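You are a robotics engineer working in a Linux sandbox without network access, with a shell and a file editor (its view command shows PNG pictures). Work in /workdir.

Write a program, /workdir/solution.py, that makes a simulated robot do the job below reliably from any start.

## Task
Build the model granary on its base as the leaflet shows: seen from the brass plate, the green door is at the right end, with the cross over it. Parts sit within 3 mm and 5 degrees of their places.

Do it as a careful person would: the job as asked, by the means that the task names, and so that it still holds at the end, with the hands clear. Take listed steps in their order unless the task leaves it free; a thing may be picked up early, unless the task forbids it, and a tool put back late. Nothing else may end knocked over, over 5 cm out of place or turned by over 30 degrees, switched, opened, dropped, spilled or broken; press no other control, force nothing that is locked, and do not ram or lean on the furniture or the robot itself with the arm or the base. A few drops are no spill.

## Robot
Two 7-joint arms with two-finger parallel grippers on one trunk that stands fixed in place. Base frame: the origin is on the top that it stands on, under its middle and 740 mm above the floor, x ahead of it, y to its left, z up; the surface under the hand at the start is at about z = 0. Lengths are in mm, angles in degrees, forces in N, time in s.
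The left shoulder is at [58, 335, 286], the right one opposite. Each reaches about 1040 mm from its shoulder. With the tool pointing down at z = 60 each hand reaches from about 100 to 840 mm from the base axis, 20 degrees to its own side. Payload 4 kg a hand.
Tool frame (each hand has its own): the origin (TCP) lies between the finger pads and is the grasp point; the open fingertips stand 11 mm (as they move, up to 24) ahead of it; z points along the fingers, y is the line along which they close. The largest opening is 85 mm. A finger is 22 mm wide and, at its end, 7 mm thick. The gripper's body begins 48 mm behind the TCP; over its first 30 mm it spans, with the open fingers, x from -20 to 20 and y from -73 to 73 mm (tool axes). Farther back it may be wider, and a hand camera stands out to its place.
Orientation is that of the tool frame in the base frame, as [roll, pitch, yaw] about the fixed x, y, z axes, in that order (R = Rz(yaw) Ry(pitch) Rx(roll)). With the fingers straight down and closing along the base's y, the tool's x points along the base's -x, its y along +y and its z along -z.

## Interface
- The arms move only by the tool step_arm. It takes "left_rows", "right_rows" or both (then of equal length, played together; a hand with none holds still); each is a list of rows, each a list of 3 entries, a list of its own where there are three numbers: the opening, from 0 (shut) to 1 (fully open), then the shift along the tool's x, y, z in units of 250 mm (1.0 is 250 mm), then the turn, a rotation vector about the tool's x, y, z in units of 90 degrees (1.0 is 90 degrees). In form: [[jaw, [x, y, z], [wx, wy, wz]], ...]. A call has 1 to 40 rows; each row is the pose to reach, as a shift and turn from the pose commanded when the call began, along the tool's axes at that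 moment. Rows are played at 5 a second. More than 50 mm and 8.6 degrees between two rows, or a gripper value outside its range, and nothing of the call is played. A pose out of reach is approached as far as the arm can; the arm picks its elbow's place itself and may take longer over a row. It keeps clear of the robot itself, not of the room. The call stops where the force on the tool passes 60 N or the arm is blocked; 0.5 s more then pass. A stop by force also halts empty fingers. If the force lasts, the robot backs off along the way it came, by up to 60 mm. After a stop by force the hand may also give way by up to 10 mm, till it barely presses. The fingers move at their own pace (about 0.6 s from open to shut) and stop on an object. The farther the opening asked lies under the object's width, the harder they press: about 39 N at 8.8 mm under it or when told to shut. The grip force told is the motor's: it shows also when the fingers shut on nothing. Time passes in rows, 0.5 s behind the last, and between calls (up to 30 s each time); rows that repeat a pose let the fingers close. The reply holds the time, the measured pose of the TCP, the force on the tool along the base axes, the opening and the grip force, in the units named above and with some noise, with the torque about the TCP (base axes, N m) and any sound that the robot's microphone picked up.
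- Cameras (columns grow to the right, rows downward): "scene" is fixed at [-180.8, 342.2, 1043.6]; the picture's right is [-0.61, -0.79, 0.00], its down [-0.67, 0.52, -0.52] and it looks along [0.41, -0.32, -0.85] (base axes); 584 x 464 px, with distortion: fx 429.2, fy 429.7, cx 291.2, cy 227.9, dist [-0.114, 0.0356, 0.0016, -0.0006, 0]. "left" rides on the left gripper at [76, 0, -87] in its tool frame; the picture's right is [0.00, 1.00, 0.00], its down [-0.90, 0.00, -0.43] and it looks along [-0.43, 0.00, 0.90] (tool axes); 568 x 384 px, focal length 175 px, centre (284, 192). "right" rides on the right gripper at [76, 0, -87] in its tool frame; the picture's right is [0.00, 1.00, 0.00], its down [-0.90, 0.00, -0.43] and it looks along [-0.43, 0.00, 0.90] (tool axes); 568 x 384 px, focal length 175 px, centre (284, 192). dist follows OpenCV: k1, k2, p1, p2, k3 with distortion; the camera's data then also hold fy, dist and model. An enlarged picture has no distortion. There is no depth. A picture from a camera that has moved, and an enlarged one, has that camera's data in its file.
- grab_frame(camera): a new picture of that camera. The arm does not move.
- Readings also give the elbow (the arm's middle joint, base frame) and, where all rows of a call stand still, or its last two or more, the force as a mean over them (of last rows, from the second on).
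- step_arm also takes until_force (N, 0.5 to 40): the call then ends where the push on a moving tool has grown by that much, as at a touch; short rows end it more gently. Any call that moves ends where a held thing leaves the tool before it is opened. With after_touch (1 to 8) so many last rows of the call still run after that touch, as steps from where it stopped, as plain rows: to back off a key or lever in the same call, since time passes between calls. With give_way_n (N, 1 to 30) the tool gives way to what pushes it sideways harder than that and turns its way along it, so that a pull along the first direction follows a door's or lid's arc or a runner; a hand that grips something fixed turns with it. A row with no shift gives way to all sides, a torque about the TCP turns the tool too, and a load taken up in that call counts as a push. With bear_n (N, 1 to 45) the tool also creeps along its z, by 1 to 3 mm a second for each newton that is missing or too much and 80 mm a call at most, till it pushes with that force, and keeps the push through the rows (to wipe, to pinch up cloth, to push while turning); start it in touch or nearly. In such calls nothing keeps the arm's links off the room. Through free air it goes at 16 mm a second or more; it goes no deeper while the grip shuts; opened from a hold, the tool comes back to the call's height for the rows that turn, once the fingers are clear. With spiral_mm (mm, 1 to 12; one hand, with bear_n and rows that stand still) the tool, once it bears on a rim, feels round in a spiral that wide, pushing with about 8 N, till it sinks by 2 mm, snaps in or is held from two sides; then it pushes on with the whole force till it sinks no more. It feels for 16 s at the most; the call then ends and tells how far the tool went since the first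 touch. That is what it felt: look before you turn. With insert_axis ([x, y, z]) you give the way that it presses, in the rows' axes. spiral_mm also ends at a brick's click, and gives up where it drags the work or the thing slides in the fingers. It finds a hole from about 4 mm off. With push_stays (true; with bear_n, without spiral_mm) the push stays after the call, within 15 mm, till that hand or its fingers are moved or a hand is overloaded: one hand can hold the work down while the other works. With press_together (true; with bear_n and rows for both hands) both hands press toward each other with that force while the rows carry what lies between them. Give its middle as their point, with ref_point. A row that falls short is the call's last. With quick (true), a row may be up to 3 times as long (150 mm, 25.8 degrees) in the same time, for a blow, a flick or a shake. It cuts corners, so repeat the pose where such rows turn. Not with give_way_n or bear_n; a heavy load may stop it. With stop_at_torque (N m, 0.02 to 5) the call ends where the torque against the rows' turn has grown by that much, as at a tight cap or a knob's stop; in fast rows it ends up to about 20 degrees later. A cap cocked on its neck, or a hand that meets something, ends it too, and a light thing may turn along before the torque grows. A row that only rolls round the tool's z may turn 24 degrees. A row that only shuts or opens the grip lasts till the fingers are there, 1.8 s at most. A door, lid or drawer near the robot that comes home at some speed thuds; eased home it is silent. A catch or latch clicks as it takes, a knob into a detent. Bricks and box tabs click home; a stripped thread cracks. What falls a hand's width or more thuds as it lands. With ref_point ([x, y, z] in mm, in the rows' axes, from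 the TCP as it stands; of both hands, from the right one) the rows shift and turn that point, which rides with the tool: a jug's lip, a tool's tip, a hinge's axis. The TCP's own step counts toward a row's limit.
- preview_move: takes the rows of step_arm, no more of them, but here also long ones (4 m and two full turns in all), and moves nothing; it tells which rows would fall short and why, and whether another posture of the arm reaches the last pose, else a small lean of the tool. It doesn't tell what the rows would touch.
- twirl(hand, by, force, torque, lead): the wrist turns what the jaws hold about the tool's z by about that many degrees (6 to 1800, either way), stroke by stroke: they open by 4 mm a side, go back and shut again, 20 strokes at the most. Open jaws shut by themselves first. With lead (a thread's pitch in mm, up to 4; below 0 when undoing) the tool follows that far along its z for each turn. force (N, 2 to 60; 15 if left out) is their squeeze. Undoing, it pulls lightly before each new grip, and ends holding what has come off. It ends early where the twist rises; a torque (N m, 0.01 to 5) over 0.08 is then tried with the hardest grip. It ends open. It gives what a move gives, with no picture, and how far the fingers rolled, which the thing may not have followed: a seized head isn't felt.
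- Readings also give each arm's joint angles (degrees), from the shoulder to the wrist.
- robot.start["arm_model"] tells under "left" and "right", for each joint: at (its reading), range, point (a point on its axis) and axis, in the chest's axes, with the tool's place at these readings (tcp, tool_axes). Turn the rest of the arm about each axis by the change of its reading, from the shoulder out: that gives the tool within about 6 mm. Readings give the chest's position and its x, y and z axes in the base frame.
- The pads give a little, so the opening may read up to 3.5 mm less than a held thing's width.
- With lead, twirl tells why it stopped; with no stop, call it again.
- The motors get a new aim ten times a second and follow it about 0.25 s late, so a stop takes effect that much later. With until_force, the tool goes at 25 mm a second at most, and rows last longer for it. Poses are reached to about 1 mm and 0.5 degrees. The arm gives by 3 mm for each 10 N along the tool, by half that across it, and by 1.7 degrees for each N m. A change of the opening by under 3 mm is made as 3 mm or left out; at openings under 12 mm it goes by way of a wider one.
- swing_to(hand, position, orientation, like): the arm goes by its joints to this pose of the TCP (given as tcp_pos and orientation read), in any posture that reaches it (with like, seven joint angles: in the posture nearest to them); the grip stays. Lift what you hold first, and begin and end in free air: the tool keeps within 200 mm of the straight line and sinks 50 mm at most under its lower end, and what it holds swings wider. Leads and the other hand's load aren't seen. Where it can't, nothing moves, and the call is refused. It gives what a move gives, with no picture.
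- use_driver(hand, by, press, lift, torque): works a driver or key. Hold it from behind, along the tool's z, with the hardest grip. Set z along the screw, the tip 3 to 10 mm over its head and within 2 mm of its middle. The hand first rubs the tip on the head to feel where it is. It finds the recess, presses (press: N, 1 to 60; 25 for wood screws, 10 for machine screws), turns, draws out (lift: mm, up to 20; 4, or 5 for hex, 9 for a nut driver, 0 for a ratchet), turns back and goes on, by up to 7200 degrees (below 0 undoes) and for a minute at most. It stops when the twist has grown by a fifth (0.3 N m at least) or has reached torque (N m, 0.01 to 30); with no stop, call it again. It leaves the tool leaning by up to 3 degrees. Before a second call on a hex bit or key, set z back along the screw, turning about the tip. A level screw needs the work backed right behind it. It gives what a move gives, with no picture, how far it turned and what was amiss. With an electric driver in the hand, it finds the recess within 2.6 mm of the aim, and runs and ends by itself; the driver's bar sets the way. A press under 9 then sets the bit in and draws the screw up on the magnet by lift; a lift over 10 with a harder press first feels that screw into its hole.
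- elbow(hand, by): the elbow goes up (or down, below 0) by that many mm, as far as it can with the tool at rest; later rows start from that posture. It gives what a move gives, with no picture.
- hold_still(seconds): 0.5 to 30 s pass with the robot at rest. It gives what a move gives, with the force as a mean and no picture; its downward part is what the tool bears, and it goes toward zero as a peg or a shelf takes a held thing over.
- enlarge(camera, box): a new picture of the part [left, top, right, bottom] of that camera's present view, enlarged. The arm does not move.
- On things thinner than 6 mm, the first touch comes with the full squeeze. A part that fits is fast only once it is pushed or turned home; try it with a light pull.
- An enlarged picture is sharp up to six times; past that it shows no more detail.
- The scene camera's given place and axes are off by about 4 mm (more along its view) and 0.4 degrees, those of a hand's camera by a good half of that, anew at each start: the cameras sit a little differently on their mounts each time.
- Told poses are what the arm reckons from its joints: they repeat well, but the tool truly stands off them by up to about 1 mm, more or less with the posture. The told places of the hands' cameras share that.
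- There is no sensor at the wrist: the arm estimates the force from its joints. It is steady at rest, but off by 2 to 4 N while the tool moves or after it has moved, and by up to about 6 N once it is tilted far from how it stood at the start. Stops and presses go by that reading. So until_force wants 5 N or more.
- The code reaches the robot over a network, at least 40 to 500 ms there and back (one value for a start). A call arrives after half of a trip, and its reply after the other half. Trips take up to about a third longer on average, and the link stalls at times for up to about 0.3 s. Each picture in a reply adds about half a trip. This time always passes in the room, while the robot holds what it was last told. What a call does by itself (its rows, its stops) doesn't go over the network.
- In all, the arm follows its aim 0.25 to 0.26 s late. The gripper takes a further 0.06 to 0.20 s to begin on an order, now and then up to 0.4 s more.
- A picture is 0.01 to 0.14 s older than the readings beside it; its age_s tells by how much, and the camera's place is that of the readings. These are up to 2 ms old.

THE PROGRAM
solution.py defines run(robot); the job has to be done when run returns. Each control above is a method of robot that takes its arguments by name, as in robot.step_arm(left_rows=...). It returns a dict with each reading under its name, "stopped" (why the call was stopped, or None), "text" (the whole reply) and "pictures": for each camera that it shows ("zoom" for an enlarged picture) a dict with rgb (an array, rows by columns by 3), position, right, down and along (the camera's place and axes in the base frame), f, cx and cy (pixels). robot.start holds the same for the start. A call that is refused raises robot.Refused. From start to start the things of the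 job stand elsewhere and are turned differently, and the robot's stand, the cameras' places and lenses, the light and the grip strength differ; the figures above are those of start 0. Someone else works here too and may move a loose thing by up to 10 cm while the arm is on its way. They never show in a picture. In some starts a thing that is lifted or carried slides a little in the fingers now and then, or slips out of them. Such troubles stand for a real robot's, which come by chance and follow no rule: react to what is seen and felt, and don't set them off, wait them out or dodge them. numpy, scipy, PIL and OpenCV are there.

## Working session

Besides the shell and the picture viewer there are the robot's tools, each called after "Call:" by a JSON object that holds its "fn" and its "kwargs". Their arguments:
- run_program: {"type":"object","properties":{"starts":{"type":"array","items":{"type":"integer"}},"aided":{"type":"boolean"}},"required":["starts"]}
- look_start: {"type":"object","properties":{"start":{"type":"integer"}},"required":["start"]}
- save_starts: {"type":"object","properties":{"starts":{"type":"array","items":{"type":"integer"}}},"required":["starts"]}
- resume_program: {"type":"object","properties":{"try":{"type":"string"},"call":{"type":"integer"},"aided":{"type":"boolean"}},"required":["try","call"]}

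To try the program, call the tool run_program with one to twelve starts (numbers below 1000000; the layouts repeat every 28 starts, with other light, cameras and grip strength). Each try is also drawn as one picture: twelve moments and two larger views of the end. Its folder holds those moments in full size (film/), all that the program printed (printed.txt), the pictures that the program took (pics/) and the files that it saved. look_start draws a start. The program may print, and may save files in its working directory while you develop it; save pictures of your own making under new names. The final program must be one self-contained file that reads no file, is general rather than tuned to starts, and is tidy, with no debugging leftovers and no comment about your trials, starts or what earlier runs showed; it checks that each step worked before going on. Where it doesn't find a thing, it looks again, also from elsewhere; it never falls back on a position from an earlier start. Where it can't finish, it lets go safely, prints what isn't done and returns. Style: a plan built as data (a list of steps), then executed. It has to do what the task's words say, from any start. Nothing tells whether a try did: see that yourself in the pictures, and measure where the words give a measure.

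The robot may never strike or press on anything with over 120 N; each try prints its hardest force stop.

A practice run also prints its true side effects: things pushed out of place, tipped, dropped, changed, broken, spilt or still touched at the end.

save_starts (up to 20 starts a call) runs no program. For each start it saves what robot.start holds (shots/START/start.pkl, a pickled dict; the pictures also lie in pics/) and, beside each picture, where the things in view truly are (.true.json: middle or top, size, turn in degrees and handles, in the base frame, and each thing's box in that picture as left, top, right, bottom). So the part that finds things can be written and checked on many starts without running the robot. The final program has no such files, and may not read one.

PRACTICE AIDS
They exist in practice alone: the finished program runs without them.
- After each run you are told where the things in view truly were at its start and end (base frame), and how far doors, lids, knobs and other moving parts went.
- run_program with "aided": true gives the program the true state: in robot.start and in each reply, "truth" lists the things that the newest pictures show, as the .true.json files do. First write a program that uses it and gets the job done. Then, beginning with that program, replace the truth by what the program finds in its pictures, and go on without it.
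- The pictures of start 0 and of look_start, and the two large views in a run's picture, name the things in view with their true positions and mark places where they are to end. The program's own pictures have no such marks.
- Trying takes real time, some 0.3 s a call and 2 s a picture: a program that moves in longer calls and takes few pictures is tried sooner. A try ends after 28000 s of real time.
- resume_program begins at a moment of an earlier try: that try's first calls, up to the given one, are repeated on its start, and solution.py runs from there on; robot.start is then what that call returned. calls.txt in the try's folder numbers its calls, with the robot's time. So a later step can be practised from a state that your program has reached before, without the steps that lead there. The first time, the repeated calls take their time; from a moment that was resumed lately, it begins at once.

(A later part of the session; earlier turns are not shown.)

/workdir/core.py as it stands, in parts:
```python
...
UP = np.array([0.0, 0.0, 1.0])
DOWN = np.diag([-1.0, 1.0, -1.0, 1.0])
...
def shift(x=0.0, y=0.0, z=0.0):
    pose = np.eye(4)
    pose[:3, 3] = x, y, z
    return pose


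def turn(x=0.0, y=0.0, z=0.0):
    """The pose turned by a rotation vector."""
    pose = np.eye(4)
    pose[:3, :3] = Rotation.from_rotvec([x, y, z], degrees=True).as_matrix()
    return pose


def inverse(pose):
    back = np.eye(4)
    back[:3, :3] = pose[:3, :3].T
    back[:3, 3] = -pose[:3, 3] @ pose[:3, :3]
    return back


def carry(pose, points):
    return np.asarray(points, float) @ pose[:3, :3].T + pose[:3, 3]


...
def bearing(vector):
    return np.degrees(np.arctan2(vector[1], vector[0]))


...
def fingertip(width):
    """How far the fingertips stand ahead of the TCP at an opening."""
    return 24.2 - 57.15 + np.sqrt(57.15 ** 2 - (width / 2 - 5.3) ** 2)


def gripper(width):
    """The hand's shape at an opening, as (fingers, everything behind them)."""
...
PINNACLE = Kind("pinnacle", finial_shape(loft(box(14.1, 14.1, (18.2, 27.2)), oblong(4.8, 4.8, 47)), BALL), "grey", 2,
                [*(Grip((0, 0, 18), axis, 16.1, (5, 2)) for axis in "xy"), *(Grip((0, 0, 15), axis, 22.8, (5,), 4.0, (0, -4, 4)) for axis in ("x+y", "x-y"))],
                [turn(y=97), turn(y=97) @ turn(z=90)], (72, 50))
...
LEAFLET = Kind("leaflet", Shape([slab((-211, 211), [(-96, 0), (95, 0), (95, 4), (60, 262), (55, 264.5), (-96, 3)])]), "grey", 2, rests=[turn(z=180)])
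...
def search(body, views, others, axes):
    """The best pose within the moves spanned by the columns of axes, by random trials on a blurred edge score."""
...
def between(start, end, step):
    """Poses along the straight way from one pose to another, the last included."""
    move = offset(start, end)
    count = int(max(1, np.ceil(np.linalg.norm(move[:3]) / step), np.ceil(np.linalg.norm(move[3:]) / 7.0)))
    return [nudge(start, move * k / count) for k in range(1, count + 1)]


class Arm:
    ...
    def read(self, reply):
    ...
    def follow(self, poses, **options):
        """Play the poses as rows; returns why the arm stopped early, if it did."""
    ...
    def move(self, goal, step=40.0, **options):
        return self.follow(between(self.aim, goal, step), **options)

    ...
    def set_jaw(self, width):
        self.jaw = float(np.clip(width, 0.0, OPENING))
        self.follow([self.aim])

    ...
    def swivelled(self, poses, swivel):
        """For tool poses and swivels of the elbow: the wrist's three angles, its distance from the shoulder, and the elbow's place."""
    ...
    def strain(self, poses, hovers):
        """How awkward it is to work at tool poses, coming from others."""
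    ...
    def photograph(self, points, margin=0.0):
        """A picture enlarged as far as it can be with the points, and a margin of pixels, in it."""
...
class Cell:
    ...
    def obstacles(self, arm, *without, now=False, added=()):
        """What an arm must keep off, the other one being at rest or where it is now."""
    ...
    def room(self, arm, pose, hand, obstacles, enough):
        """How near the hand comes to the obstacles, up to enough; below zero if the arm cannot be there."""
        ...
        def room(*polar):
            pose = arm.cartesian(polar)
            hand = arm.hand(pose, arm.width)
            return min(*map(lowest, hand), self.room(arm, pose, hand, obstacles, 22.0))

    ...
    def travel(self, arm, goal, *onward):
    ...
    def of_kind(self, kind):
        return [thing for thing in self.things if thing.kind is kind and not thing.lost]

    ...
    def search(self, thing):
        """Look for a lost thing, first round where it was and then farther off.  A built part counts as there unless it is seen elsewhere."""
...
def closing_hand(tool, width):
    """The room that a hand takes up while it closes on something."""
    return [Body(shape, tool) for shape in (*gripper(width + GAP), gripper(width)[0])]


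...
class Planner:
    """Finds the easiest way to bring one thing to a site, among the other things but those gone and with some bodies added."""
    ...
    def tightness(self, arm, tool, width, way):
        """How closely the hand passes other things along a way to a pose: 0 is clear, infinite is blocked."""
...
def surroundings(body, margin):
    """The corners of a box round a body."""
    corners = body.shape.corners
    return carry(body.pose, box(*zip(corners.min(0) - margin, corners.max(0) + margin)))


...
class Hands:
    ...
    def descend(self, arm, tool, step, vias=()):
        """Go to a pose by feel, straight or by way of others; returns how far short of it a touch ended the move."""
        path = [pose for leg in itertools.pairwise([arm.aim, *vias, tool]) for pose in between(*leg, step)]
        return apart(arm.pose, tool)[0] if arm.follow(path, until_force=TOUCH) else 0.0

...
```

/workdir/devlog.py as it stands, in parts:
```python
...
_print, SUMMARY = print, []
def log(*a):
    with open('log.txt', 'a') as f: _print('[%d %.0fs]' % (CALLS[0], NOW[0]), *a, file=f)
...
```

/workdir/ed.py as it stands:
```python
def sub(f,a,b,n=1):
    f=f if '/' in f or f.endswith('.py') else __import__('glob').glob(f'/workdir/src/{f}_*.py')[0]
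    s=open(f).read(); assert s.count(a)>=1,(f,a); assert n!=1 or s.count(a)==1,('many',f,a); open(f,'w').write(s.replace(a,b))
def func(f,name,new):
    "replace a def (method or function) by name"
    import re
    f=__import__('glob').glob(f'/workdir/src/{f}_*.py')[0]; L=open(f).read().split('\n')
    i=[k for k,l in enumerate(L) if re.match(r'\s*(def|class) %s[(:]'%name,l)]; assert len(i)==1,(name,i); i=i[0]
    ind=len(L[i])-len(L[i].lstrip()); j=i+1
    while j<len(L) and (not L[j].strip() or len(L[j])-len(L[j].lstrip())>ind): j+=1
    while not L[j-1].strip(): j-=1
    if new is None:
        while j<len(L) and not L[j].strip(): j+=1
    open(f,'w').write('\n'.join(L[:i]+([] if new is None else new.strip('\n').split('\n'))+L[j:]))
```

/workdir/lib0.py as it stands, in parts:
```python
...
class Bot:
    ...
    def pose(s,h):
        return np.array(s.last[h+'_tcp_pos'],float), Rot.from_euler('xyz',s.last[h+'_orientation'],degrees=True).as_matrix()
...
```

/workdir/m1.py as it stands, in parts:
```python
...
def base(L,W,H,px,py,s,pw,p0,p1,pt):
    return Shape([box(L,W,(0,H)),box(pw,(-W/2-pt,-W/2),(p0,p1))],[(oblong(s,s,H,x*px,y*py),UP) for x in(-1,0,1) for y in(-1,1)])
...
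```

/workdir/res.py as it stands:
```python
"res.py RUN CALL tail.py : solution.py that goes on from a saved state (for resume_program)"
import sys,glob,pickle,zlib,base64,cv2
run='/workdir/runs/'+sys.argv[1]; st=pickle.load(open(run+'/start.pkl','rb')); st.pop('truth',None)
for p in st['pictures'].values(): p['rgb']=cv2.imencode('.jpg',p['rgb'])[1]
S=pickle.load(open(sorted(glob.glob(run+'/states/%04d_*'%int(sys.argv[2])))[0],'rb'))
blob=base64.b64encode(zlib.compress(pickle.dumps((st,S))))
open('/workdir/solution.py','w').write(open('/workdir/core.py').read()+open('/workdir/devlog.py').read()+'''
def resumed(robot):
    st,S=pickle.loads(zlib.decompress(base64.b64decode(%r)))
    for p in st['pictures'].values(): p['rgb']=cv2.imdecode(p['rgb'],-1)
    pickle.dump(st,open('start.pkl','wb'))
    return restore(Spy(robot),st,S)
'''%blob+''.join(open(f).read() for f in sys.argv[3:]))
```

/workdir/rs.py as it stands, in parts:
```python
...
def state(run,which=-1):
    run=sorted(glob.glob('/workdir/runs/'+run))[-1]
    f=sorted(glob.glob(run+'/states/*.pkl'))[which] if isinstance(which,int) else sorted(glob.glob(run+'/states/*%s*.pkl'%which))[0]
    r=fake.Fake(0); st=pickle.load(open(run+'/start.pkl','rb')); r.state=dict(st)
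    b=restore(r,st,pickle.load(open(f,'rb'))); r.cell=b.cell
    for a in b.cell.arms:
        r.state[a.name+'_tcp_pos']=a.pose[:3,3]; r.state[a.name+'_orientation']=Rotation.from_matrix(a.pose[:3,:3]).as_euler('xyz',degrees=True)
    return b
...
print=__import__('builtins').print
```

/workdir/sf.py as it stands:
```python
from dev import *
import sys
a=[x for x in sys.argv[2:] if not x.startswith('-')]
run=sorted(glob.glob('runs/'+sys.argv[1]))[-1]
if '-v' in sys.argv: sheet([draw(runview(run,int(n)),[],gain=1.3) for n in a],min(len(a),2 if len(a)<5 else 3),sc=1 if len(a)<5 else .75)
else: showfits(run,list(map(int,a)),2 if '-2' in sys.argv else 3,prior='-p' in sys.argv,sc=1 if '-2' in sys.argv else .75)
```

```bash
cd /workdir; cat src/h_cell.py
```

```text
# ---------------------------------------------------------------- the table with both arms over it

LARGE = (LEAFLET, BASE, ROOF, FLOOR, WALL_RACK, TRAY, GABLE_RACK)
STANDS = (BASE, WALL_RACK, TRAY, GABLE_RACK)
SMALL = (PILLAR,) * 6 + (CAPSTONE,) * 6 + (CROSS, PINNACLE)
SURVEY_HEIGHT = 335.0

Obstacles = namedtuple("Obstacles", "bodies cloud tall")


def explore(start, end, free):
    """Chains of polar poses from one to another, found by growing trees of free moves from both until they meet."""
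    dice, scale = np.random.default_rng(0), np.array([1.0, 7.0, 1.0, 5.0, 5.0, 1.5])
    low = np.minimum(np.minimum(start, end) - [30, 25, 0, 15, 15, 30], [220, 180, 400, 0, 0, 0])
    high = np.maximum(np.maximum(start, end) + [30, 25, 60, 15, 15, 30], [450, -180, 380, 0, 0, 0])

    def grow(tree, goal):
        chain = tree[np.linalg.norm(([one[-1] for one in tree] - goal) * scale, axis=1).argmin()]
        for via in np.linspace(chain[-1], goal, 2 + int(np.linalg.norm((goal - chain[-1]) * scale) / 45.0))[1:]:
            if not free(chain[-1], via):
                break
            chain = chain + [via]
            tree.append(chain)
        return chain

    trees = [[start]], [[end]]
    for k in range(400):
        one = grow(trees[k % 2], dice.uniform(low, high))
        other = grow(trees[1 - k % 2], one[-1])
        if np.allclose(one[-1], other[-1]):
            chain, vias = (one + other[::-1])[::(-1) ** k], [start]
            while len(chain) > 1:
                chain = chain[next((far for far in range(len(chain) - 1, 1, -1) if free(chain[0], chain[far])), 1):]
                vias.append(chain[0])
            yield vias
            trees = [[start]], [[end]]


class Cell:
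    """Knows where things are, and moves the arms between them."""

    def __init__(self, robot):
        self.arms = [Arm(robot, name) for name in ("left", "right")]
        self.things, self.tried = [], []
        self.corners = table_outline([View(picture) for picture in robot.start["pictures"].values()])
        self.top = Body(Shape([np.array([[x, y, z] for x, y in self.corners for z in (-1.0, 0.0)])]), np.eye(4))
        middles = (self.corners + np.roll(self.corners, 1, 0)) / 2
        self.outward = unit(middles - self.corners.mean(0))
        self.rims = (middles * self.outward).sum(1)
        half_widths = np.linalg.norm(middles - self.corners.mean(0), axis=1)
        self.long_sides = half_widths < half_widths.mean()
        self.set_bounds(self.long_sides & (self.rims > 200.0))

    def set_bounds(self, walls):
        """Keep the arms inside those of the table's edges where a wall may stand, and near its ends."""
        self.bounds = self.rims + np.where(walls, -25.0, np.where(self.long_sides, 400.0, 55.0))
        self.rests = {}
        for arm in self.arms:
            poses = [arm.cartesian([290.0, arm.side * azimuth, 350.0, 0.0, 0.0, 0.0]) for azimuth in range(70, -31, -10)]
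            self.rests[arm] = next((pose for pose in poses if self.within_bounds(carry(pose, gripper(OPENING)[1].corners), 15.0)), poses[-1])

    def within_bounds(self, points, margin=0.0):
        return (points[..., :2] @ self.outward.T + margin < self.bounds).all()

    def on_table(self, points, margin=0.0):
        return (points[..., :2] @ self.outward.T + margin < self.rims).all(-1)

    def other(self, arm):
        return self.arms[1 - self.arms.index(arm)]

    def bodies(self, *without):
        return [Body(MAST, np.eye(4))] + [thing.body for thing in self.things if thing not in without and not thing.lost]

    def obstacles(self, arm, *without, now=False, added=()):
        """What an arm must keep off, the other one being at rest or where it is now."""
        other = self.other(arm)
        rest = self.rests[other]
        idle = [other.links(rest, other.postures([rest])[1][0]), Body(gripper(OPENING)[1], rest), Body(CAMERA_CASE, rest)]
        bodies = [*self.bodies(arm.load, *without), *added, *(other.bodies() if now or other.waits else idle), Body(arm.column, np.eye(4))]
        cloud = np.vstack([carry(pose, shape.skin(5.0 if shape.radius < 160 else 14.0)) for shape, pose in bodies])
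        return Obstacles(bodies, cloud[cloud[:, 2] > 1.0], [body for body in bodies[:-1] if body.shape.radius > 160])

    def room(self, arm, pose, hand, obstacles, enough):
        """How near the hand comes to the obstacles, up to enough; below zero if the arm cannot be there."""
        (strain,), (elbow,), _ = arm.postures([pose])
        forearm = np.linspace(elbow, carry(pose, -WRIST * UP), 5)
        hand = hand + [Body(CAMERA_CASE, pose)]
        corners = np.vstack([carry(body.pose, body.shape.corners) for body in hand])
        if not (np.isfinite(strain) and self.within_bounds(corners) and self.within_bounds(forearm, 40.0)):
            return -1.0
        if clearance(forearm, obstacles.tall, 70.0) < 70.0 or min(lowest(hand[1]), lowest(hand[-1])) < 6.0:
            return -1.0
        low, high = corners.min(0) - enough, corners.max(0) + enough
        cloud = obstacles.cloud[obstacles.cloud[:, 2] > low[2]]
        least = clearance(cloud[((cloud > low) & (cloud < high)).all(1)], hand, enough)
        return clearance(corners, obstacles.bodies, least) if 0.0 < least < min(enough, 8.0) else least

    def detours(self, arm, start, end):
        """Polar poses to pass on the way: up, in towards the shoulder, round it, out and down; the plainest first."""
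        far, top = max(start[0], end[0]), max(start[2], end[2])
        ways = itertools.product((0.0, 35.0, 70.0, 120.0, 180.0, 260.0), [far] + [radius for radius in (520.0, 400.0, 290.0) if radius < far])
        for lift, radius in sorted(ways, key=lambda way: way[0] + 1.2 * (far - way[1])):
            high = [arm.raised(polar, top + lift) for polar in (start, end)]
            yield [start, high[0], *(np.array([min(polar[0], radius), *polar[1:]]) for polar in high), high[1], end]

    def routes(self, arm, goal):
        """Free ways to a pose, as lists of poses; plain ones that keep well clear of everything come first."""
        start, end = arm.polar_now(), arm.wound(goal, *arm.postures([goal])[2])
        obstacles = self.obstacles(arm, now=True)

        @functools.cache
        def room(*polar):
            pose = arm.cartesian(polar)
            hand = arm.hand(pose, arm.width)
            return min(*map(lowest, hand), self.room(arm, pose, hand, obstacles, 22.0))

        def free(a, b):
            poses = arm.arc(a, b, 1.0 if margin > 20.0 else 2.0)
            for polar in (arm.polar(pose).round(3) for pose in poses[len(poses) // 2::-1] + poses[len(poses) // 2:]):
                needs = [room(*one) - 3.0 + 0.06 * max(apart(arm.cartesian(one), arm.cartesian(polar))[0] - 60.0, 0.0) for one in (start, end)]
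                if room(*polar) < min(margin, *needs):
                    return False
            return True

        for margin, plain in ((22.0, True), (12.0, True), (16.0, False), (9.0, False)):
            for vias in self.detours(arm, start, end) if plain else explore(start, end, free):
                if all(itertools.starmap(free, itertools.pairwise(vias))):
                    legs = itertools.starmap(arm.arc, itertools.pairwise(vias))
                    yield [pose for leg in legs for pose in leg + leg[-1:]][:-1]

    def pass_along(self, arm, path):
        """Follow a path stretch by stretch, in short ones where it is awkward, keeping the elbow from straying; tells whether it got to the end."""
        obstacles = self.obstacles(arm, now=True)
        while path:
            easy = sum(1 for _ in itertools.takewhile(arm.at_ease, path[:12]))
            stretch, path = path[:max(easy, 2)], path[max(easy, 2):]
            if arm.follow(stretch):
                return False
            if abs(arm.joints[2]) > 35.0 and self.room(arm, arm.aim, arm.hand(arm.aim, arm.width), obstacles, 30.0) >= 30.0:
                arm.untwist()
        return True

    def follow_route(self, arm, goal, onward):
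        """Take the first route that the robot can follow, also on to the onward poses; tells whether it got there."""
        for path in itertools.islice(self.routes(arm, goal), 8):
            if not path or arm.can_follow(path[::-max(2, len(path) // 18)][::-1] + onward):
                if self.pass_along(arm, path):
                    return True
                arm.move(shift(z=30.0) @ arm.aim)
                break
        return False

    def give_way(self, arm):
        """Take the other arm out of this one's way, unless it is holding something out to it."""
        if not self.other(arm).waits:
            self.park(self.other(arm))

    def travel(self, arm, goal, *onward):
        self.give_way(arm)
        if not self.follow_route(arm, goal, list(onward)):
            if next(self.routes(arm, goal), None) is not None:
                self.park(arm)
            if not self.follow_route(arm, goal, list(onward)):
                arm.shunned.append(goal)
                raise Trouble(f"the {arm.name} arm finds no way to {goal[:3, 3].round()}")

    def at_rest(self, arm):
        return max(apart(arm.aim, self.rests[arm])) < 5.0

    def park(self, arm):
        if not (self.at_rest(arm) or any(self.follow_route(arm, self.rests[arm], []) for _ in range(2))):
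            raise Trouble(f"the {arm.name} arm finds no way back")

    def stations(self, points, count):
        """Arms and poses, clear above everything, from which the points are all seen from several sides; untried ones if they will do."""
        choices = []
        for arm in self.arms:
            obstacles = self.obstacles(arm)
            rings = ((270.0, 12.0), (300.0, -5.0), (430.0, 0.0), (580.0, 0.0), (760.0, -25.0))
            for (radius, lean), azimuth, spin in itertools.product(rings, range(-75, 106, 20), (0.0, -80.0, 80.0)):
                pose = arm.cartesian([radius, arm.side * azimuth, SURVEY_HEIGHT, 0.0, lean, spin])
                if pose[1, 3] * arm.side > -60.0 and pose[0, 3] > 0.0:
                    view = arm.view_from(pose)
                    pixels, steepness = view.project(points), -unit(points - view.eye)[:, 2]
                    seen = view.shows(pixels, 25) & (pixels[:, 1] < 205)
                    if seen.any() and self.room(arm, pose, view.screens, obstacles, 30.0) >= 30.0:
                        seen &= ~hidden(view.eye, points, obstacles.tall + [Body(arm.column, np.eye(4))])
                        choices.append((arm, pose, seen * np.clip((steepness - 0.5) / 0.25, 0, 1), view.eye))
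        sights, eyes = np.array([choice[2] for choice in choices]), np.reshape([choice[3] for choice in choices], (-1, 3))
        chosen, covered = [], np.zeros(len(points))
        fresh = np.clip(cdist(eyes, [np.zeros(3), *self.tried]).min(1) / 100.0, 0.2, 1)
        for _ in range(min(count, len(choices))):
            best = np.argmax(fresh * (sights @ 0.5 ** covered))
            chosen.append(choices[best][:2])
            self.tried.append(eyes[best])
            covered += sights[best]
            fresh *= np.clip(np.linalg.norm(eyes - eyes[best], axis=1) / 160.0, 0, 1)
        return chosen

    def look_round(self, points, count):
        """Wide pictures of the points from several stations, as lists by arm."""
        views = {arm: [] for arm in self.arms}
        stations = self.stations(points, count)
        while stations:
            def effort(k):
                arm, pose = stations[k]
                change = (arm.polar(pose) - arm.polar_now()) * [1.0, 8.0, 1.0, 5.0, 5.0, 5.0]
                return np.linalg.norm(change) + 5000.0 * self.at_rest(arm)

            arm, pose = stations.pop(min(range(len(stations)), key=effort))
            try:
                self.travel(arm, pose)
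            except Trouble:
                continue
            for half, shown in zip(([0, 20, 284, 212], [284, 20, 568, 212]), (np.less, np.greater)):
                if shown(arm.view_from(pose).project(points)[:, 0], 284).any():
                    views[arm].append(self.screened(arm, arm.enlarge(half)))
        return views

    def spots(self, spacing):
        """Points all over that part of the table which the arms reach."""
        points = Grid(self.corners.min(0), self.corners.max(0), spacing).points.reshape(-1, 2)
        points = np.column_stack([points, np.zeros(len(points))])
        nearest = np.min([np.linalg.norm(points[:, :2] - arm.shoulder[:2], axis=1) for arm in self.arms], axis=0)
        return points[self.on_table(points, 20.0) & (nearest < 1040.0) & (nearest > 60.0) & (points[:, 0] > -40.0)]

    def screened(self, arm, view):
        """One arm's view, knowing where both arms may be in its way."""
        view.screens += arm.bodies()[:1] + self.other(arm).bodies()
        return view

    def first_survey(self):
        """Look over the whole table with both hands; returns each arm's views."""
        for arm in self.arms:
            start = arm.polar_now()
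            high = arm.raised(start, max(start[2], SURVEY_HEIGHT))
            arm.follow(arm.arc(start, high) + arm.arc(high, high * [1, 1, 1, 0, 0, 0]))
            arm.untwist()
        return self.look_round(self.spots(40.0), 15)

    def forget_all(self):
        """Begin with the whole kit, none of it found yet."""
        self.things = [Thing(kind, np.eye(4)) for kind in LARGE + SMALL]
        for carrier in list(self.things):
            for kind, place in carrier.kind.cargo:
                self.things.append(Thing(kind, place))
                self.things[-1].carrier = carrier
            self.mark(carrier, lost=True)

    def riders(self, thing):
        return [rider for rider in self.things if rider.carrier is thing]

    def mark(self, thing, lost):
        for one in [thing] + self.riders(thing):
            one.lost = lost

    def identify(self, views, kinds, least):
        """Note where the views show lost things of the given kinds."""
        wanted = [thing for thing in self.things if thing.lost and thing.carrier is None and thing.kind in kinds]
        known = self.bodies() + [Body(arm.column, np.eye(4)) for arm in self.arms]
        for found in recognise([thing.kind for thing in wanted], views, known, self.top, least) if wanted else ():
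            thing = next(thing for thing in wanted if thing.lost and thing.kind is found.kind)
            reversed_ = (thing.kind is BASE or thing.kind.cargo) and apart(found.pose, thing.pose)[1] > 90.0
            self.relocate(thing, found.pose @ turn(z=180.0) if reversed_ else thing.kind.settled(found.pose))
            self.mark(thing, lost=False)

    def of_kind(self, kind):
        return [thing for thing in self.things if thing.kind is kind and not thing.lost]

    def identify_all(self, views, small=True):
        for kind in LARGE:
            self.identify(views, [kind], 0.12)
        for least in (0.5, 0.42, 0.34, 0.26, 0.15) * small:
            self.identify(views, (*SMALL, DOOR_GABLE, PLAIN_GABLE, WALL), least)

    def take_stock(self, by_arm):
        """Calibrate the hand cameras on the large things, then find everything."""
        views = sum(by_arm.values(), [])
        for arm, own in by_arm.items():
            arm.tint = table_tint(own)
            for view in own:
                view.tint = arm.tint
        for small in (False, True):
            self.forget_all()
            self.identify_all(views, small)
            for arm, own in by_arm.items():
                arm.mount = calibrate(own, [thing.body for thing in self.things if thing.kind is not LEAFLET and not thing.lost])
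                for view in own:
                    view.remount(arm.mount)

    def with_panel(self, panel, choices, views):
        """Which of the choices, each a thing and a pose for it, has the panel; looks again if the views do not tell."""
        for _ in range(3):
            votes = []
            for thing, pose in choices:
                contrast, pixels = panel_contrast(panel, pose, views, self.bodies(thing))
                votes.append(np.clip(contrast - 0.18, -0.2, 0.2) * min(pixels, 200.0))
            if np.ptp(votes) > 8.0:
                return choices[np.argmax(votes)]
            ahead = np.vstack([carry(pose, panel.outer + 40.0 * panel.normal) for _, pose in choices])
            views = views + sum(self.look_round(ahead, 5).values(), [])
        raise Trouble(f"the {panel.name} is not to be seen")

    def orient(self, views):
        """Tell the base's front by its plate, the door gable by its door, and the wall's side by the leaflet."""
        for leaflet in self.of_kind(LEAFLET):
            nearness = np.where(self.long_sides, self.rims - self.outward @ leaflet.pose[:2, 3], np.inf)
            self.set_bounds(nearness == nearness.min())
        if not (self.of_kind(BASE) and self.of_kind(GABLE_RACK)):
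            raise Trouble("the base or the gables are not to be found")
        base, pose = self.with_panel(BRASS_PLATE, [(base, base.pose @ turn(z=yaw)) for base in self.of_kind(BASE) for yaw in (0, 180)], views)
        base.pose, base.place = pose, np.eye(4)
        gable, _ = self.with_panel(GREEN_DOOR, [(gable, gable.pose) for gable in self.of_kind(PLAIN_GABLE)], views)
        gable.kind, gable.shape = DOOR_GABLE, DOOR_GABLE.shape

    def relocate(self, thing, pose):
        """Note a thing's new pose; whatever it carries goes with it."""
        for rider in self.riders(thing):
            rider.pose = pose @ inverse(thing.pose) @ rider.pose
        thing.pose = pose

    def review(self, views, things):
        """Count as lost those of the things that the views should show plainly and do not."""
        loads = [arm.load for arm in self.arms]
        for thing in things:
            if not (thing.lost or thing in loads):
                found = fit(thing.body, views, self.bodies(thing, *loads), None, freedom((2, 2, 1, 0, 0, 1)))
                if found.count > 25 and found.support < 0.25:
                    self.mark(thing, lost=True)

    def hunt_for(self, part, views, radius):
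        """Note where the views show a lost part, however it lies."""
        things = [thing for thing in self.things if not thing.lost and thing.kind is not LEAFLET]
        pose = hunt(part, views, things, self.bodies(*things), self.top, radius + part.shape.radius)
        if pose is not None:
            part.pose, part.lost = part.kind.settled(pose), False

    def search(self, thing):
        """Look for a lost thing, first round where it was and then farther off.  A built part counts as there unless it is seen elsewhere."""
        self.mark(thing, lost=True)
        stands = [one for one in self.things if one.kind in STANDS]
        parts = [one for one in self.things if one.kind not in STANDS + (LEAFLET,)]
        spots, last = self.spots(30.0), carry(thing.pose, thing.shape.centre)
        for radius, count in ((110.0, 4), (110.0, 5), (250.0, 7), (np.inf, 15))[0 if thing.pose[:2, 3].any() else -1:]:
            near = spots[np.linalg.norm(spots[:, :2] - last[:2], axis=1) < radius + thing.shape.radius]
            views = sum(self.look_round(np.vstack([near, *[last] * 10]), count).values(), [])
            self.review(views, stands)
            for kind in STANDS:
                self.identify(views, [kind], 0.12)
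            self.review(views, parts)
            for part in sorted((part for part in parts if part.lost), key=lambda part: part is not thing):
                if views and apart(part.pose, thing.pose)[0] - 250.0 < radius < np.inf:
                    self.hunt_for(part, views, radius)
                if part.place is not None:
                    part.lost = False
                elif not (part.carrier and part.carrier.lost):
                    part.carrier = None
            if count > 4:
                self.identify_all(views)
            if not thing.lost:
                return self.tried.clear()
        raise Gone(f"the {thing.kind.name} is nowhere to be seen")
```

```bash
cd /workdir; cat > e20.py <<'EOF'
def run(robot):
    b=resumed(robot); c=b.cell; h=b.hands; part,=c.of_kind(PINNACLE); base=b.built['base']
    arm=c.arms[0]
    out=base.pose[:3,1]*np.sign((part.pose-base.pose)[:3,3]@base.pose[:3,1])
    top=carry(part.pose,[0,0,16.0]); top[2]=16.5
    pl=Planner(c,part); best=None
    for yaw,tilt in itertools.product(range(0,360,90),(20,-20,30,-30)):
        tool=shift(*top)@turn(z=bearing(out)+yaw)@DOWN@turn(y=tilt)@shift(z=-fingertip(0.0))
        low=carry(tool,gripper(0.0)[0].corners); low=low[low[:,2]<low[:,2].min()+.1].mean(0)
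        tool=shift(*(top-low))@tool
        for a in c.arms:
            cost=a.strain(tool[None],tool[None])[0]+pl.tightness(a,tool,0.0,44*UP)
            log(yaw,tilt,a.name,cost)
            if best is None or cost<best[0]: best=(cost,a,tool)
    cost,arm,tool=best
    arm.set_jaw(0.0); c.travel(arm,shift(z=40)@tool,tool)
    h.descend(arm,shift(z=-0.5)@tool,3.0); _print('at',arm.pose[:3,3]-tool[:3,3],arm.force)
    arm.photograph(surroundings(part.body,30))
    r=arm.follow([arm.aim]*3+between(arm.aim,shift(*70*out)@arm.aim,3.0),bear_n=5.0,insert_axis=(-UP@arm.aim[:3,:3]).tolist())
    _print(r,arm.pose[:3,3]-tool[:3,3],arm.force)
    arm.photograph(surroundings(part.body,30)+70*out)
    arm.move(shift(z=40)@arm.aim,10); part.pose=shift(*70*out)@part.pose; _print('expect',part.pose[:3,3])
    c.search(part); _print('is',part.pose[:3,3],part.pose[:3,2])
EOF
python3 res.py 041_start68 880 e20.py; grep -n "^ *88[01] \|^88[01]" runs/041_start68/calls.txt | cut -c1-150
```

```text
880:880 1065.7 s enlarge
881:881 1095.8 s preview_move
```

Call:
{"fn": "resume_program", "kwargs": {"try": "041_start68", "call": 880, "aided": true}}

```text
start 68: the program ran to its end; ended at 1117 s after 41 calls; force stops 0; side effects: none; picture: runs/042_start68/film.png
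truly, at the start (base frame, mm): granary base middle [323.0, 216.0, 11.0], turned -95.0 degrees; granary pillar middle [215.0, 682.0, 39.0], turned 17.0 degrees; pillar capstone middle [449.0, 643.0, 6.0], turned 12.0 degrees; granary pillar middle [160.0, 220.0, 39.0], turned -46.0 degrees; pillar capstone middle [177.0, 618.0, 6.0], turned 30.0 degrees; granary pillar middle [192.0, 520.0, 39.0], turned -130.0 degrees; pillar capstone middle [355.0, 607.0, 6.0], turned 18.0 degrees; granary pillar middle [452.0, 538.0, 39.0], turned 5.0 degrees; pillar capstone middle [359.0, 692.0, 6.0], turned -86.0 degrees; granary pillar middle [235.0, 356.0, 39.0], turned 167.0 degrees; pillar capstone middle [452.0, 329.0, 6.0], turned 52.0 degrees; granary pillar middle [292.0, 579.0, 39.0], turned -30.0 degrees; pillar capstone middle [484.0, 765.0, 6.0], turned -7.0 degrees; granary floor middle [201.0, 19.0, 19.0], turned 177.0 degrees; door gable middle [376.0, -90.0, 59.0], turned 79.0 degrees; plain gable middle [365.0, -145.0, 59.0], turned -101.0 degrees
truly, at the end (base frame, mm): granary base middle [323.0, 216.0, 11.0], turned -95.0 degrees; granary pillar middle [345.0, 136.0, 50.0], turned -95.0 degrees; pillar capstone middle [351.0, 214.0, 73.0], turned -83.0 degrees; granary pillar middle [358.0, 291.0, 50.0], turned -5.0 degrees; pillar capstone middle [295.0, 219.0, 73.0], turned -94.0 degrees; granary pillar middle [294.0, 219.0, 50.0], turned 175.0 degrees; pillar capstone middle [359.0, 291.0, 73.0], turned -62.0 degrees; granary pillar middle [352.0, 214.0, 50.0], turned -5.0 degrees; pillar capstone middle [288.0, 140.0, 73.0], turned 56.0 degrees; granary pillar middle [300.0, 296.0, 50.0], turned 175.0 degrees; pillar capstone middle [301.0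, 296.0, 73.0], turned -27.0 degrees; granary pillar middle [288.0, 140.0, 50.0], turned 175.0 degrees; pillar capstone middle [345.0, 136.0, 73.0], turned -150.0 degrees; granary floor middle [322.0, 216.0, 97.0], turned -95.0 degrees; door gable middle [313.0, 112.0, 133.0], turned -95.0 degrees; plain gable middle [330.0, 320.0, 133.0], turned 85.0 degrees
at [ 2.81 -0.83 25.43] [ 3.2 -1.6 -1.3]
fell short [ 68.01  -6.03 -16.87] [-3.7  0.7  5.1]
expect [474.63 196.89  10.31]
is [402.57 202.32  10.31] [-0.    0.99 -0.12]
```

```bash
cd /workdir; cut -c1-220 runs/042_start68/log.txt | grep -v inf | head -30; ls runs/042_start68/views | head -3; python3 sf.py 042_start68 $(ls runs/042_start68/views | head -2 | sed 's/.pkl//;s/^0*//' | tr '\n' ' ') -v
```

```text
[881 1067s]    jaw 0.0 -> 0.0 25N F [-3.4 -0.5 -0.5]
[885 1075s]    untwist left [ -9.  30. -43.  70.  13. 100.  99.]
[886 1077s]         -> [  8.  26. -12.  71.   1.  99. 111.]
[895 1087s]    step_arm STOP stopped in row 8 (left hand): the force on the tool changed by as much as was asked; the commanded pose now li []
[895 1087s]    descend short 26.1 err [ 2.81 -0.83 25.93  0.05  0.6  -0.08] F [ 3.2 -1.6 -1.3]
[897 1093s]    BEAR {'stopped': None, "left joints allow a turn about the tool's z of": [50.0, -360.0], 'heard': 'thud'}
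[899 1095s]  search pinnacle [474.63 196.89  10.31]
[921 1117s]  found pinnacle [402.57 202.32  10.31] up [-0.    0.99 -0.12] lost []
0896.pkl
0898.pkl
0910.pkl
```

View /workdir/v/a.png

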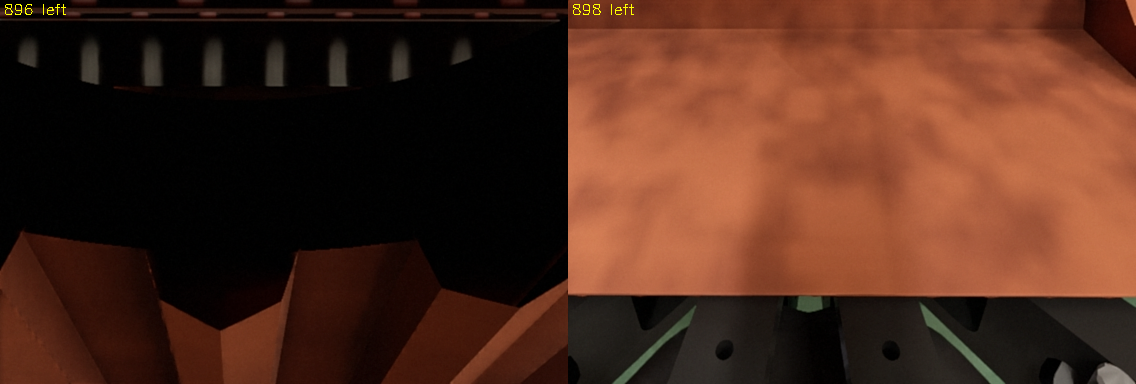

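```bash
cd /workdir; export OMP_NUM_THREADS=1; cat > t88.py <<'EOF'
from rs import *
b=state('041_start68','0880'); c=b.cell; part,=c.of_kind(PINNACLE); base=b.built['base']
print(inverse(base.pose)@part.pose, (inverse(base.pose)@c.of_kind(LEAFLET)[0].pose).round(2))
out=base.pose[:3,1]*np.sign((part.pose-base.pose)[:3,3]@base.pose[:3,1])
top=carry(part.pose,[0,0,16.0]); top[2]=16.5
pl=Planner(c,part)
for yaw,tilt in itertools.product((0,180),(10,-10,20,-20,30,-30,40,-40)):
    tool=shift(*top)@turn(z=bearing(out)+yaw)@DOWN@turn(y=tilt)@shift(z=-fingertip(0.0))
    low=carry(tool,gripper(0.0)[0].corners); low=low[low[:,2]<low[:,2].min()+.1].mean(0)
    tool=shift(*(top-low))@tool
    for a in c.arms:
        if tool[:3,2]@out<0: print(yaw,tilt,a.name,a.strain(tool[None],tool[None])[0].round(1),round(c.room(a,tool,closing_hand(tool,0.),pl.obstacles[a],20.),1), [x.round().ravel() for x in a.swivelled([tool],[0.,-60,60])[:4]])
EOF
python3 t88.py
```

```text
[[-0.12 -0.14 -0.98  6.84]
 [-0.02  0.99 -0.14 80.25]
 [ 0.99  0.   -0.12 10.31]
 [ 0.    0.    0.    1.  ]] [[  1.    -0.02   0.   -30.41]
 [  0.02   1.     0.   343.56]
 [  0.     0.     1.     0.  ]
 [  0.     0.     0.     1.  ]]
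0 10 left 0.2 -12.4 [array([ 3., 62., 60.]), array([39., 72., 69.]), array([-171.,  132., -109.]), array([412.])]
0 10 right 2.6 -12.4 [array([ 9., 51., 66.]), array([73., 83., 90.]), array([124.,  98., 146.]), array([673.])]
0 20 left 0.3 -13.4 [array([ 4., 55., 50.]), array([54., 82., 76.]), array([-173.,  138., -120.]), array([466.])]
0 20 right 2.7 -13.4 [array([16., 41., 73.]), array([ 86.,  90., 100.]), array([128., 109., 142.]), array([703.])]
0 30 left 0.4 -7.0 [array([ 5., 50., 44.]), array([68., 91., 85.]), array([-174.,  143., -127.]), array([516.])]
0 30 right inf -1.0 [array([24., 35., 83.]), array([106., 106., 109.]), array([126., 121., 128.]), array([734.])]
0 40 left 0.6 0.7 [array([ 6., 47., 39.]), array([ 82., 102.,  94.]), array([-174.,  147., -133.]), array([564.])]
0 40 right inf -1.0 [array([32., 28., 91.]), array([113., 113., 115.]), array([125., 124., 126.]), array([765.])]
180 -10 left 0.0 -12.9 [array([ 3., 62., 60.]), array([39., 72., 69.]), array([  9., -48.,  71.]), array([412.])]
180 -10 right 2.6 -12.9 [array([ 9., 51., 66.]), array([73., 83., 90.]), array([-56., -82., -34.]), array([673.])]
180 -20 left 0.0 -4.0 [array([ 4., 55., 50.]), array([54., 82., 76.]), array([  7., -42.,  60.]), array([466.])]
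180 -20 right 2.7 -4.0 [array([16., 41., 73.]), array([ 86.,  90., 100.]), array([-52., -71., -38.]), array([703.])]
180 -30 left 0.0 -1.0 [array([ 5., 50., 44.]), array([68., 91., 85.]), array([  6., -37.,  53.]), array([516.])]
180 -30 right inf -1.0 [array([24., 35., 83.]), array([106., 106., 109.]), array([-54., -59., -52.]), array([734.])]
180 -40 left 0.0 0.7 [array([ 6., 47., 39.]), array([ 82., 102.,  94.]), array([  6., -33.,  47.]), array([564.])]
180 -40 right inf -1.0 [array([32., 28., 91.]), array([113., 113., 115.]), array([-55., -56., -54.]), array([765.])]
```

```bash
cd /workdir; python3 - <<'EOF'
from ed import *
sub('e20.py',"top[2]=16.5","top[2]=16.5; top+=3*out")
sub('e20.py',"(20,-20,30,-30)","(30,-30,40,-40)")
sub('e20.py',"    cost,arm,tool=best\n","    cost,arm,tool=best; assert cost<20\n")
EOF
python3 res.py 041_start68 880 e20.py
```

```text
(no output)
```

Call:
{"fn": "resume_program", "kwargs": {"try": "041_start68", "call": 880, "aided": true}}

```text
start 68: the program ran to its end; ended at 1098 s after 23 calls; force stops 0; side effects: none; picture: runs/043_start68/film.png
truly, at the start (base frame, mm): granary base middle [323.0, 216.0, 11.0], turned -95.0 degrees; granary pillar middle [215.0, 682.0, 39.0], turned 17.0 degrees; pillar capstone middle [449.0, 643.0, 6.0], turned 12.0 degrees; granary pillar middle [160.0, 220.0, 39.0], turned -46.0 degrees; pillar capstone middle [177.0, 618.0, 6.0], turned 30.0 degrees; granary pillar middle [192.0, 520.0, 39.0], turned -130.0 degrees; pillar capstone middle [355.0, 607.0, 6.0], turned 18.0 degrees; granary pillar middle [452.0, 538.0, 39.0], turned 5.0 degrees; pillar capstone middle [359.0, 692.0, 6.0], turned -86.0 degrees; granary pillar middle [235.0, 356.0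, 39.0], turned 167.0 degrees; pillar capstone middle [452.0, 329.0, 6.0], turned 52.0 degrees; granary pillar middle [292.0, 579.0, 39.0], turned -30.0 degrees; pillar capstone middle [484.0, 765.0, 6.0], turned -7.0 degrees; granary floor middle [201.0, 19.0, 19.0], turned 177.0 degrees; door gable middle [376.0, -90.0, 59.0], turned 79.0 degrees; plain gable middle [365.0, -145.0, 59.0], turned -101.0 degrees
truly, at the end (base frame, mm): granary base middle [323.0, 216.0, 11.0], turned -95.0 degrees; granary pillar middle [346.0, 135.0, 50.0], turned -95.0 degrees; pillar capstone middle [352.0, 214.0, 73.0], turned -83.0 degrees; granary pillar middle [359.0, 291.0, 50.0], turned -5.0 degrees; pillar capstone middle [296.0, 219.0, 73.0], turned -95.0 degrees; granary pillar middle [295.0, 219.0, 50.0], turned 175.0 degrees; pillar capstone middle [359.0, 291.0, 73.0], turned -62.0 degrees; granary pillar middle [353.0, 213.0, 50.0], turned -5.0 degrees; pillar capstone middle [288.0, 140.0, 73.0], turned 55.0 degrees; granary pillar middle [301.0, 296.0, 50.0], turned 175.0 degrees; pillar capstone middle [301.0, 296.0, 73.0], turned -27.0 degrees; granary pillar middle [288.0, 140.0, 50.0], turned 175.0 degrees; granary floor middle [324.0, 216.0, 97.0], turned -95.0 degrees; door gable middle [316.0, 112.0, 133.0], turned -95.0 degrees; plain gable middle [332.0, 319.0, 133.0], turned 85.0 degrees; roof cross middle [316.0, 112.0, 227.0], turned 86.0 degrees
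at [-0.47 -0.27 -0.12] [-2.1  0.2 -2.6]
fell short [ 68.23  -5.67 -16.82] [-7.7  2.2  4.5]
expect [474.63 196.89  10.31]
is [405.63 202.92  10.31] [-0.01  0.99 -0.12]
```

```bash
cd /workdir; python3 - <<'EOF'
s=open('e20.py').read()
i=s.index("    arm.photograph(surroundings(part.body,30))"); j=s.index("    arm.move(shift(z=40)@arm.aim,10)")
s=s[:i]+'''    arm.photograph(surroundings(part.body,20))
    for d in (0,5,10,20,30):
        r=arm.follow([arm.aim]*(8 if d==0 else 1)+between(arm.aim,shift(*d*out)@arm.aim,2.5),bear_n=5.0,insert_axis=(-UP@arm.aim[:3,:3]).tolist(),push_stays=True)
        _print(r,(arm.pose[:3,3]-tool[:3,3]).round(1),arm.force)
        arm.photograph(surroundings(part.body,20))
'''+s[j:]
open('e20.py','w').write(s)
EOF
python3 res.py 041_start68 880 e20.py
```

```text
(no output)
```

Call:
{"fn": "resume_program", "kwargs": {"try": "041_start68", "call": 880, "aided": true}}

```text
start 68: the program ran to its end; ended at 1104 s after 31 calls; force stops 0; side effects: none; picture: runs/044_start68/film.png
truly, at the start (base frame, mm): granary base middle [323.0, 216.0, 11.0], turned -95.0 degrees; granary pillar middle [215.0, 682.0, 39.0], turned 17.0 degrees; pillar capstone middle [449.0, 643.0, 6.0], turned 12.0 degrees; granary pillar middle [160.0, 220.0, 39.0], turned -46.0 degrees; pillar capstone middle [177.0, 618.0, 6.0], turned 30.0 degrees; granary pillar middle [192.0, 520.0, 39.0], turned -130.0 degrees; pillar capstone middle [355.0, 607.0, 6.0], turned 18.0 degrees; granary pillar middle [452.0, 538.0, 39.0], turned 5.0 degrees; pillar capstone middle [359.0, 692.0, 6.0], turned -86.0 degrees; granary pillar middle [235.0, 356.0, 39.0], turned 167.0 degrees; pillar capstone middle [452.0, 329.0, 6.0], turned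 52.0 degrees; granary pillar middle [292.0, 579.0, 39.0], turned -30.0 degrees; pillar capstone middle [484.0, 765.0, 6.0], turned -7.0 degrees; granary floor middle [201.0, 19.0, 19.0], turned 177.0 degrees; door gable middle [376.0, -90.0, 59.0], turned 79.0 degrees; plain gable middle [365.0, -145.0, 59.0], turned -101.0 degrees
truly, at the end (base frame, mm): granary base middle [323.0, 216.0, 11.0], turned -95.0 degrees; granary pillar middle [346.0, 135.0, 50.0], turned -95.0 degrees; pillar capstone middle [352.0, 214.0, 73.0], turned -83.0 degrees; granary pillar middle [359.0, 291.0, 50.0], turned -5.0 degrees; pillar capstone middle [296.0, 219.0, 73.0], turned -95.0 degrees; granary pillar middle [295.0, 219.0, 50.0], turned 175.0 degrees; pillar capstone middle [359.0, 291.0, 73.0], turned -62.0 degrees; granary pillar middle [353.0, 213.0, 50.0], turned -5.0 degrees; pillar capstone middle [288.0, 140.0, 73.0], turned 55.0 degrees; granary pillar middle [301.0, 296.0, 50.0], turned 175.0 degrees; pillar capstone middle [301.0, 296.0, 73.0], turned -27.0 degrees; granary pillar middle [288.0, 140.0, 50.0], turned 175.0 degrees; granary floor middle [324.0, 216.0, 97.0], turned -95.0 degrees; door gable middle [316.0, 112.0, 133.0], turned -95.0 degrees; plain gable middle [332.0, 319.0, 133.0], turned 85.0 degrees; roof cross middle [316.0, 112.0, 227.0], turned 86.0 degrees
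at [-0.07  0.63 -0.22] [-2.  -0.5 -1.6]
None [ 0.1 -1.3 -1.1] [-4.3 -2.4  4.7]
None [ 6.5 -1.1 -0.5] [ 0.8 -1.3  5.6]
fell short [15.1 -0.2 -7.3] [-0.6 -0.7  0.1]
fell short [ 33.4  -2.  -16.9] [-5.7  0.2  3.1]
None [ 64.6  -4.4 -16.7] [-5.9  1.7  3.8]
expect [474.63 196.89  10.31]
is [407.53 205.26   9.53] [ 0.01  1.   -0.1 ]
```

```bash
cd /workdir; python3 sf.py 044_start68 $(ls runs/044_start68/views | head -6 | sed 's/.pkl//;s/^0*//' | tr '\n' ' ') -v
```

```text
(no output)
```

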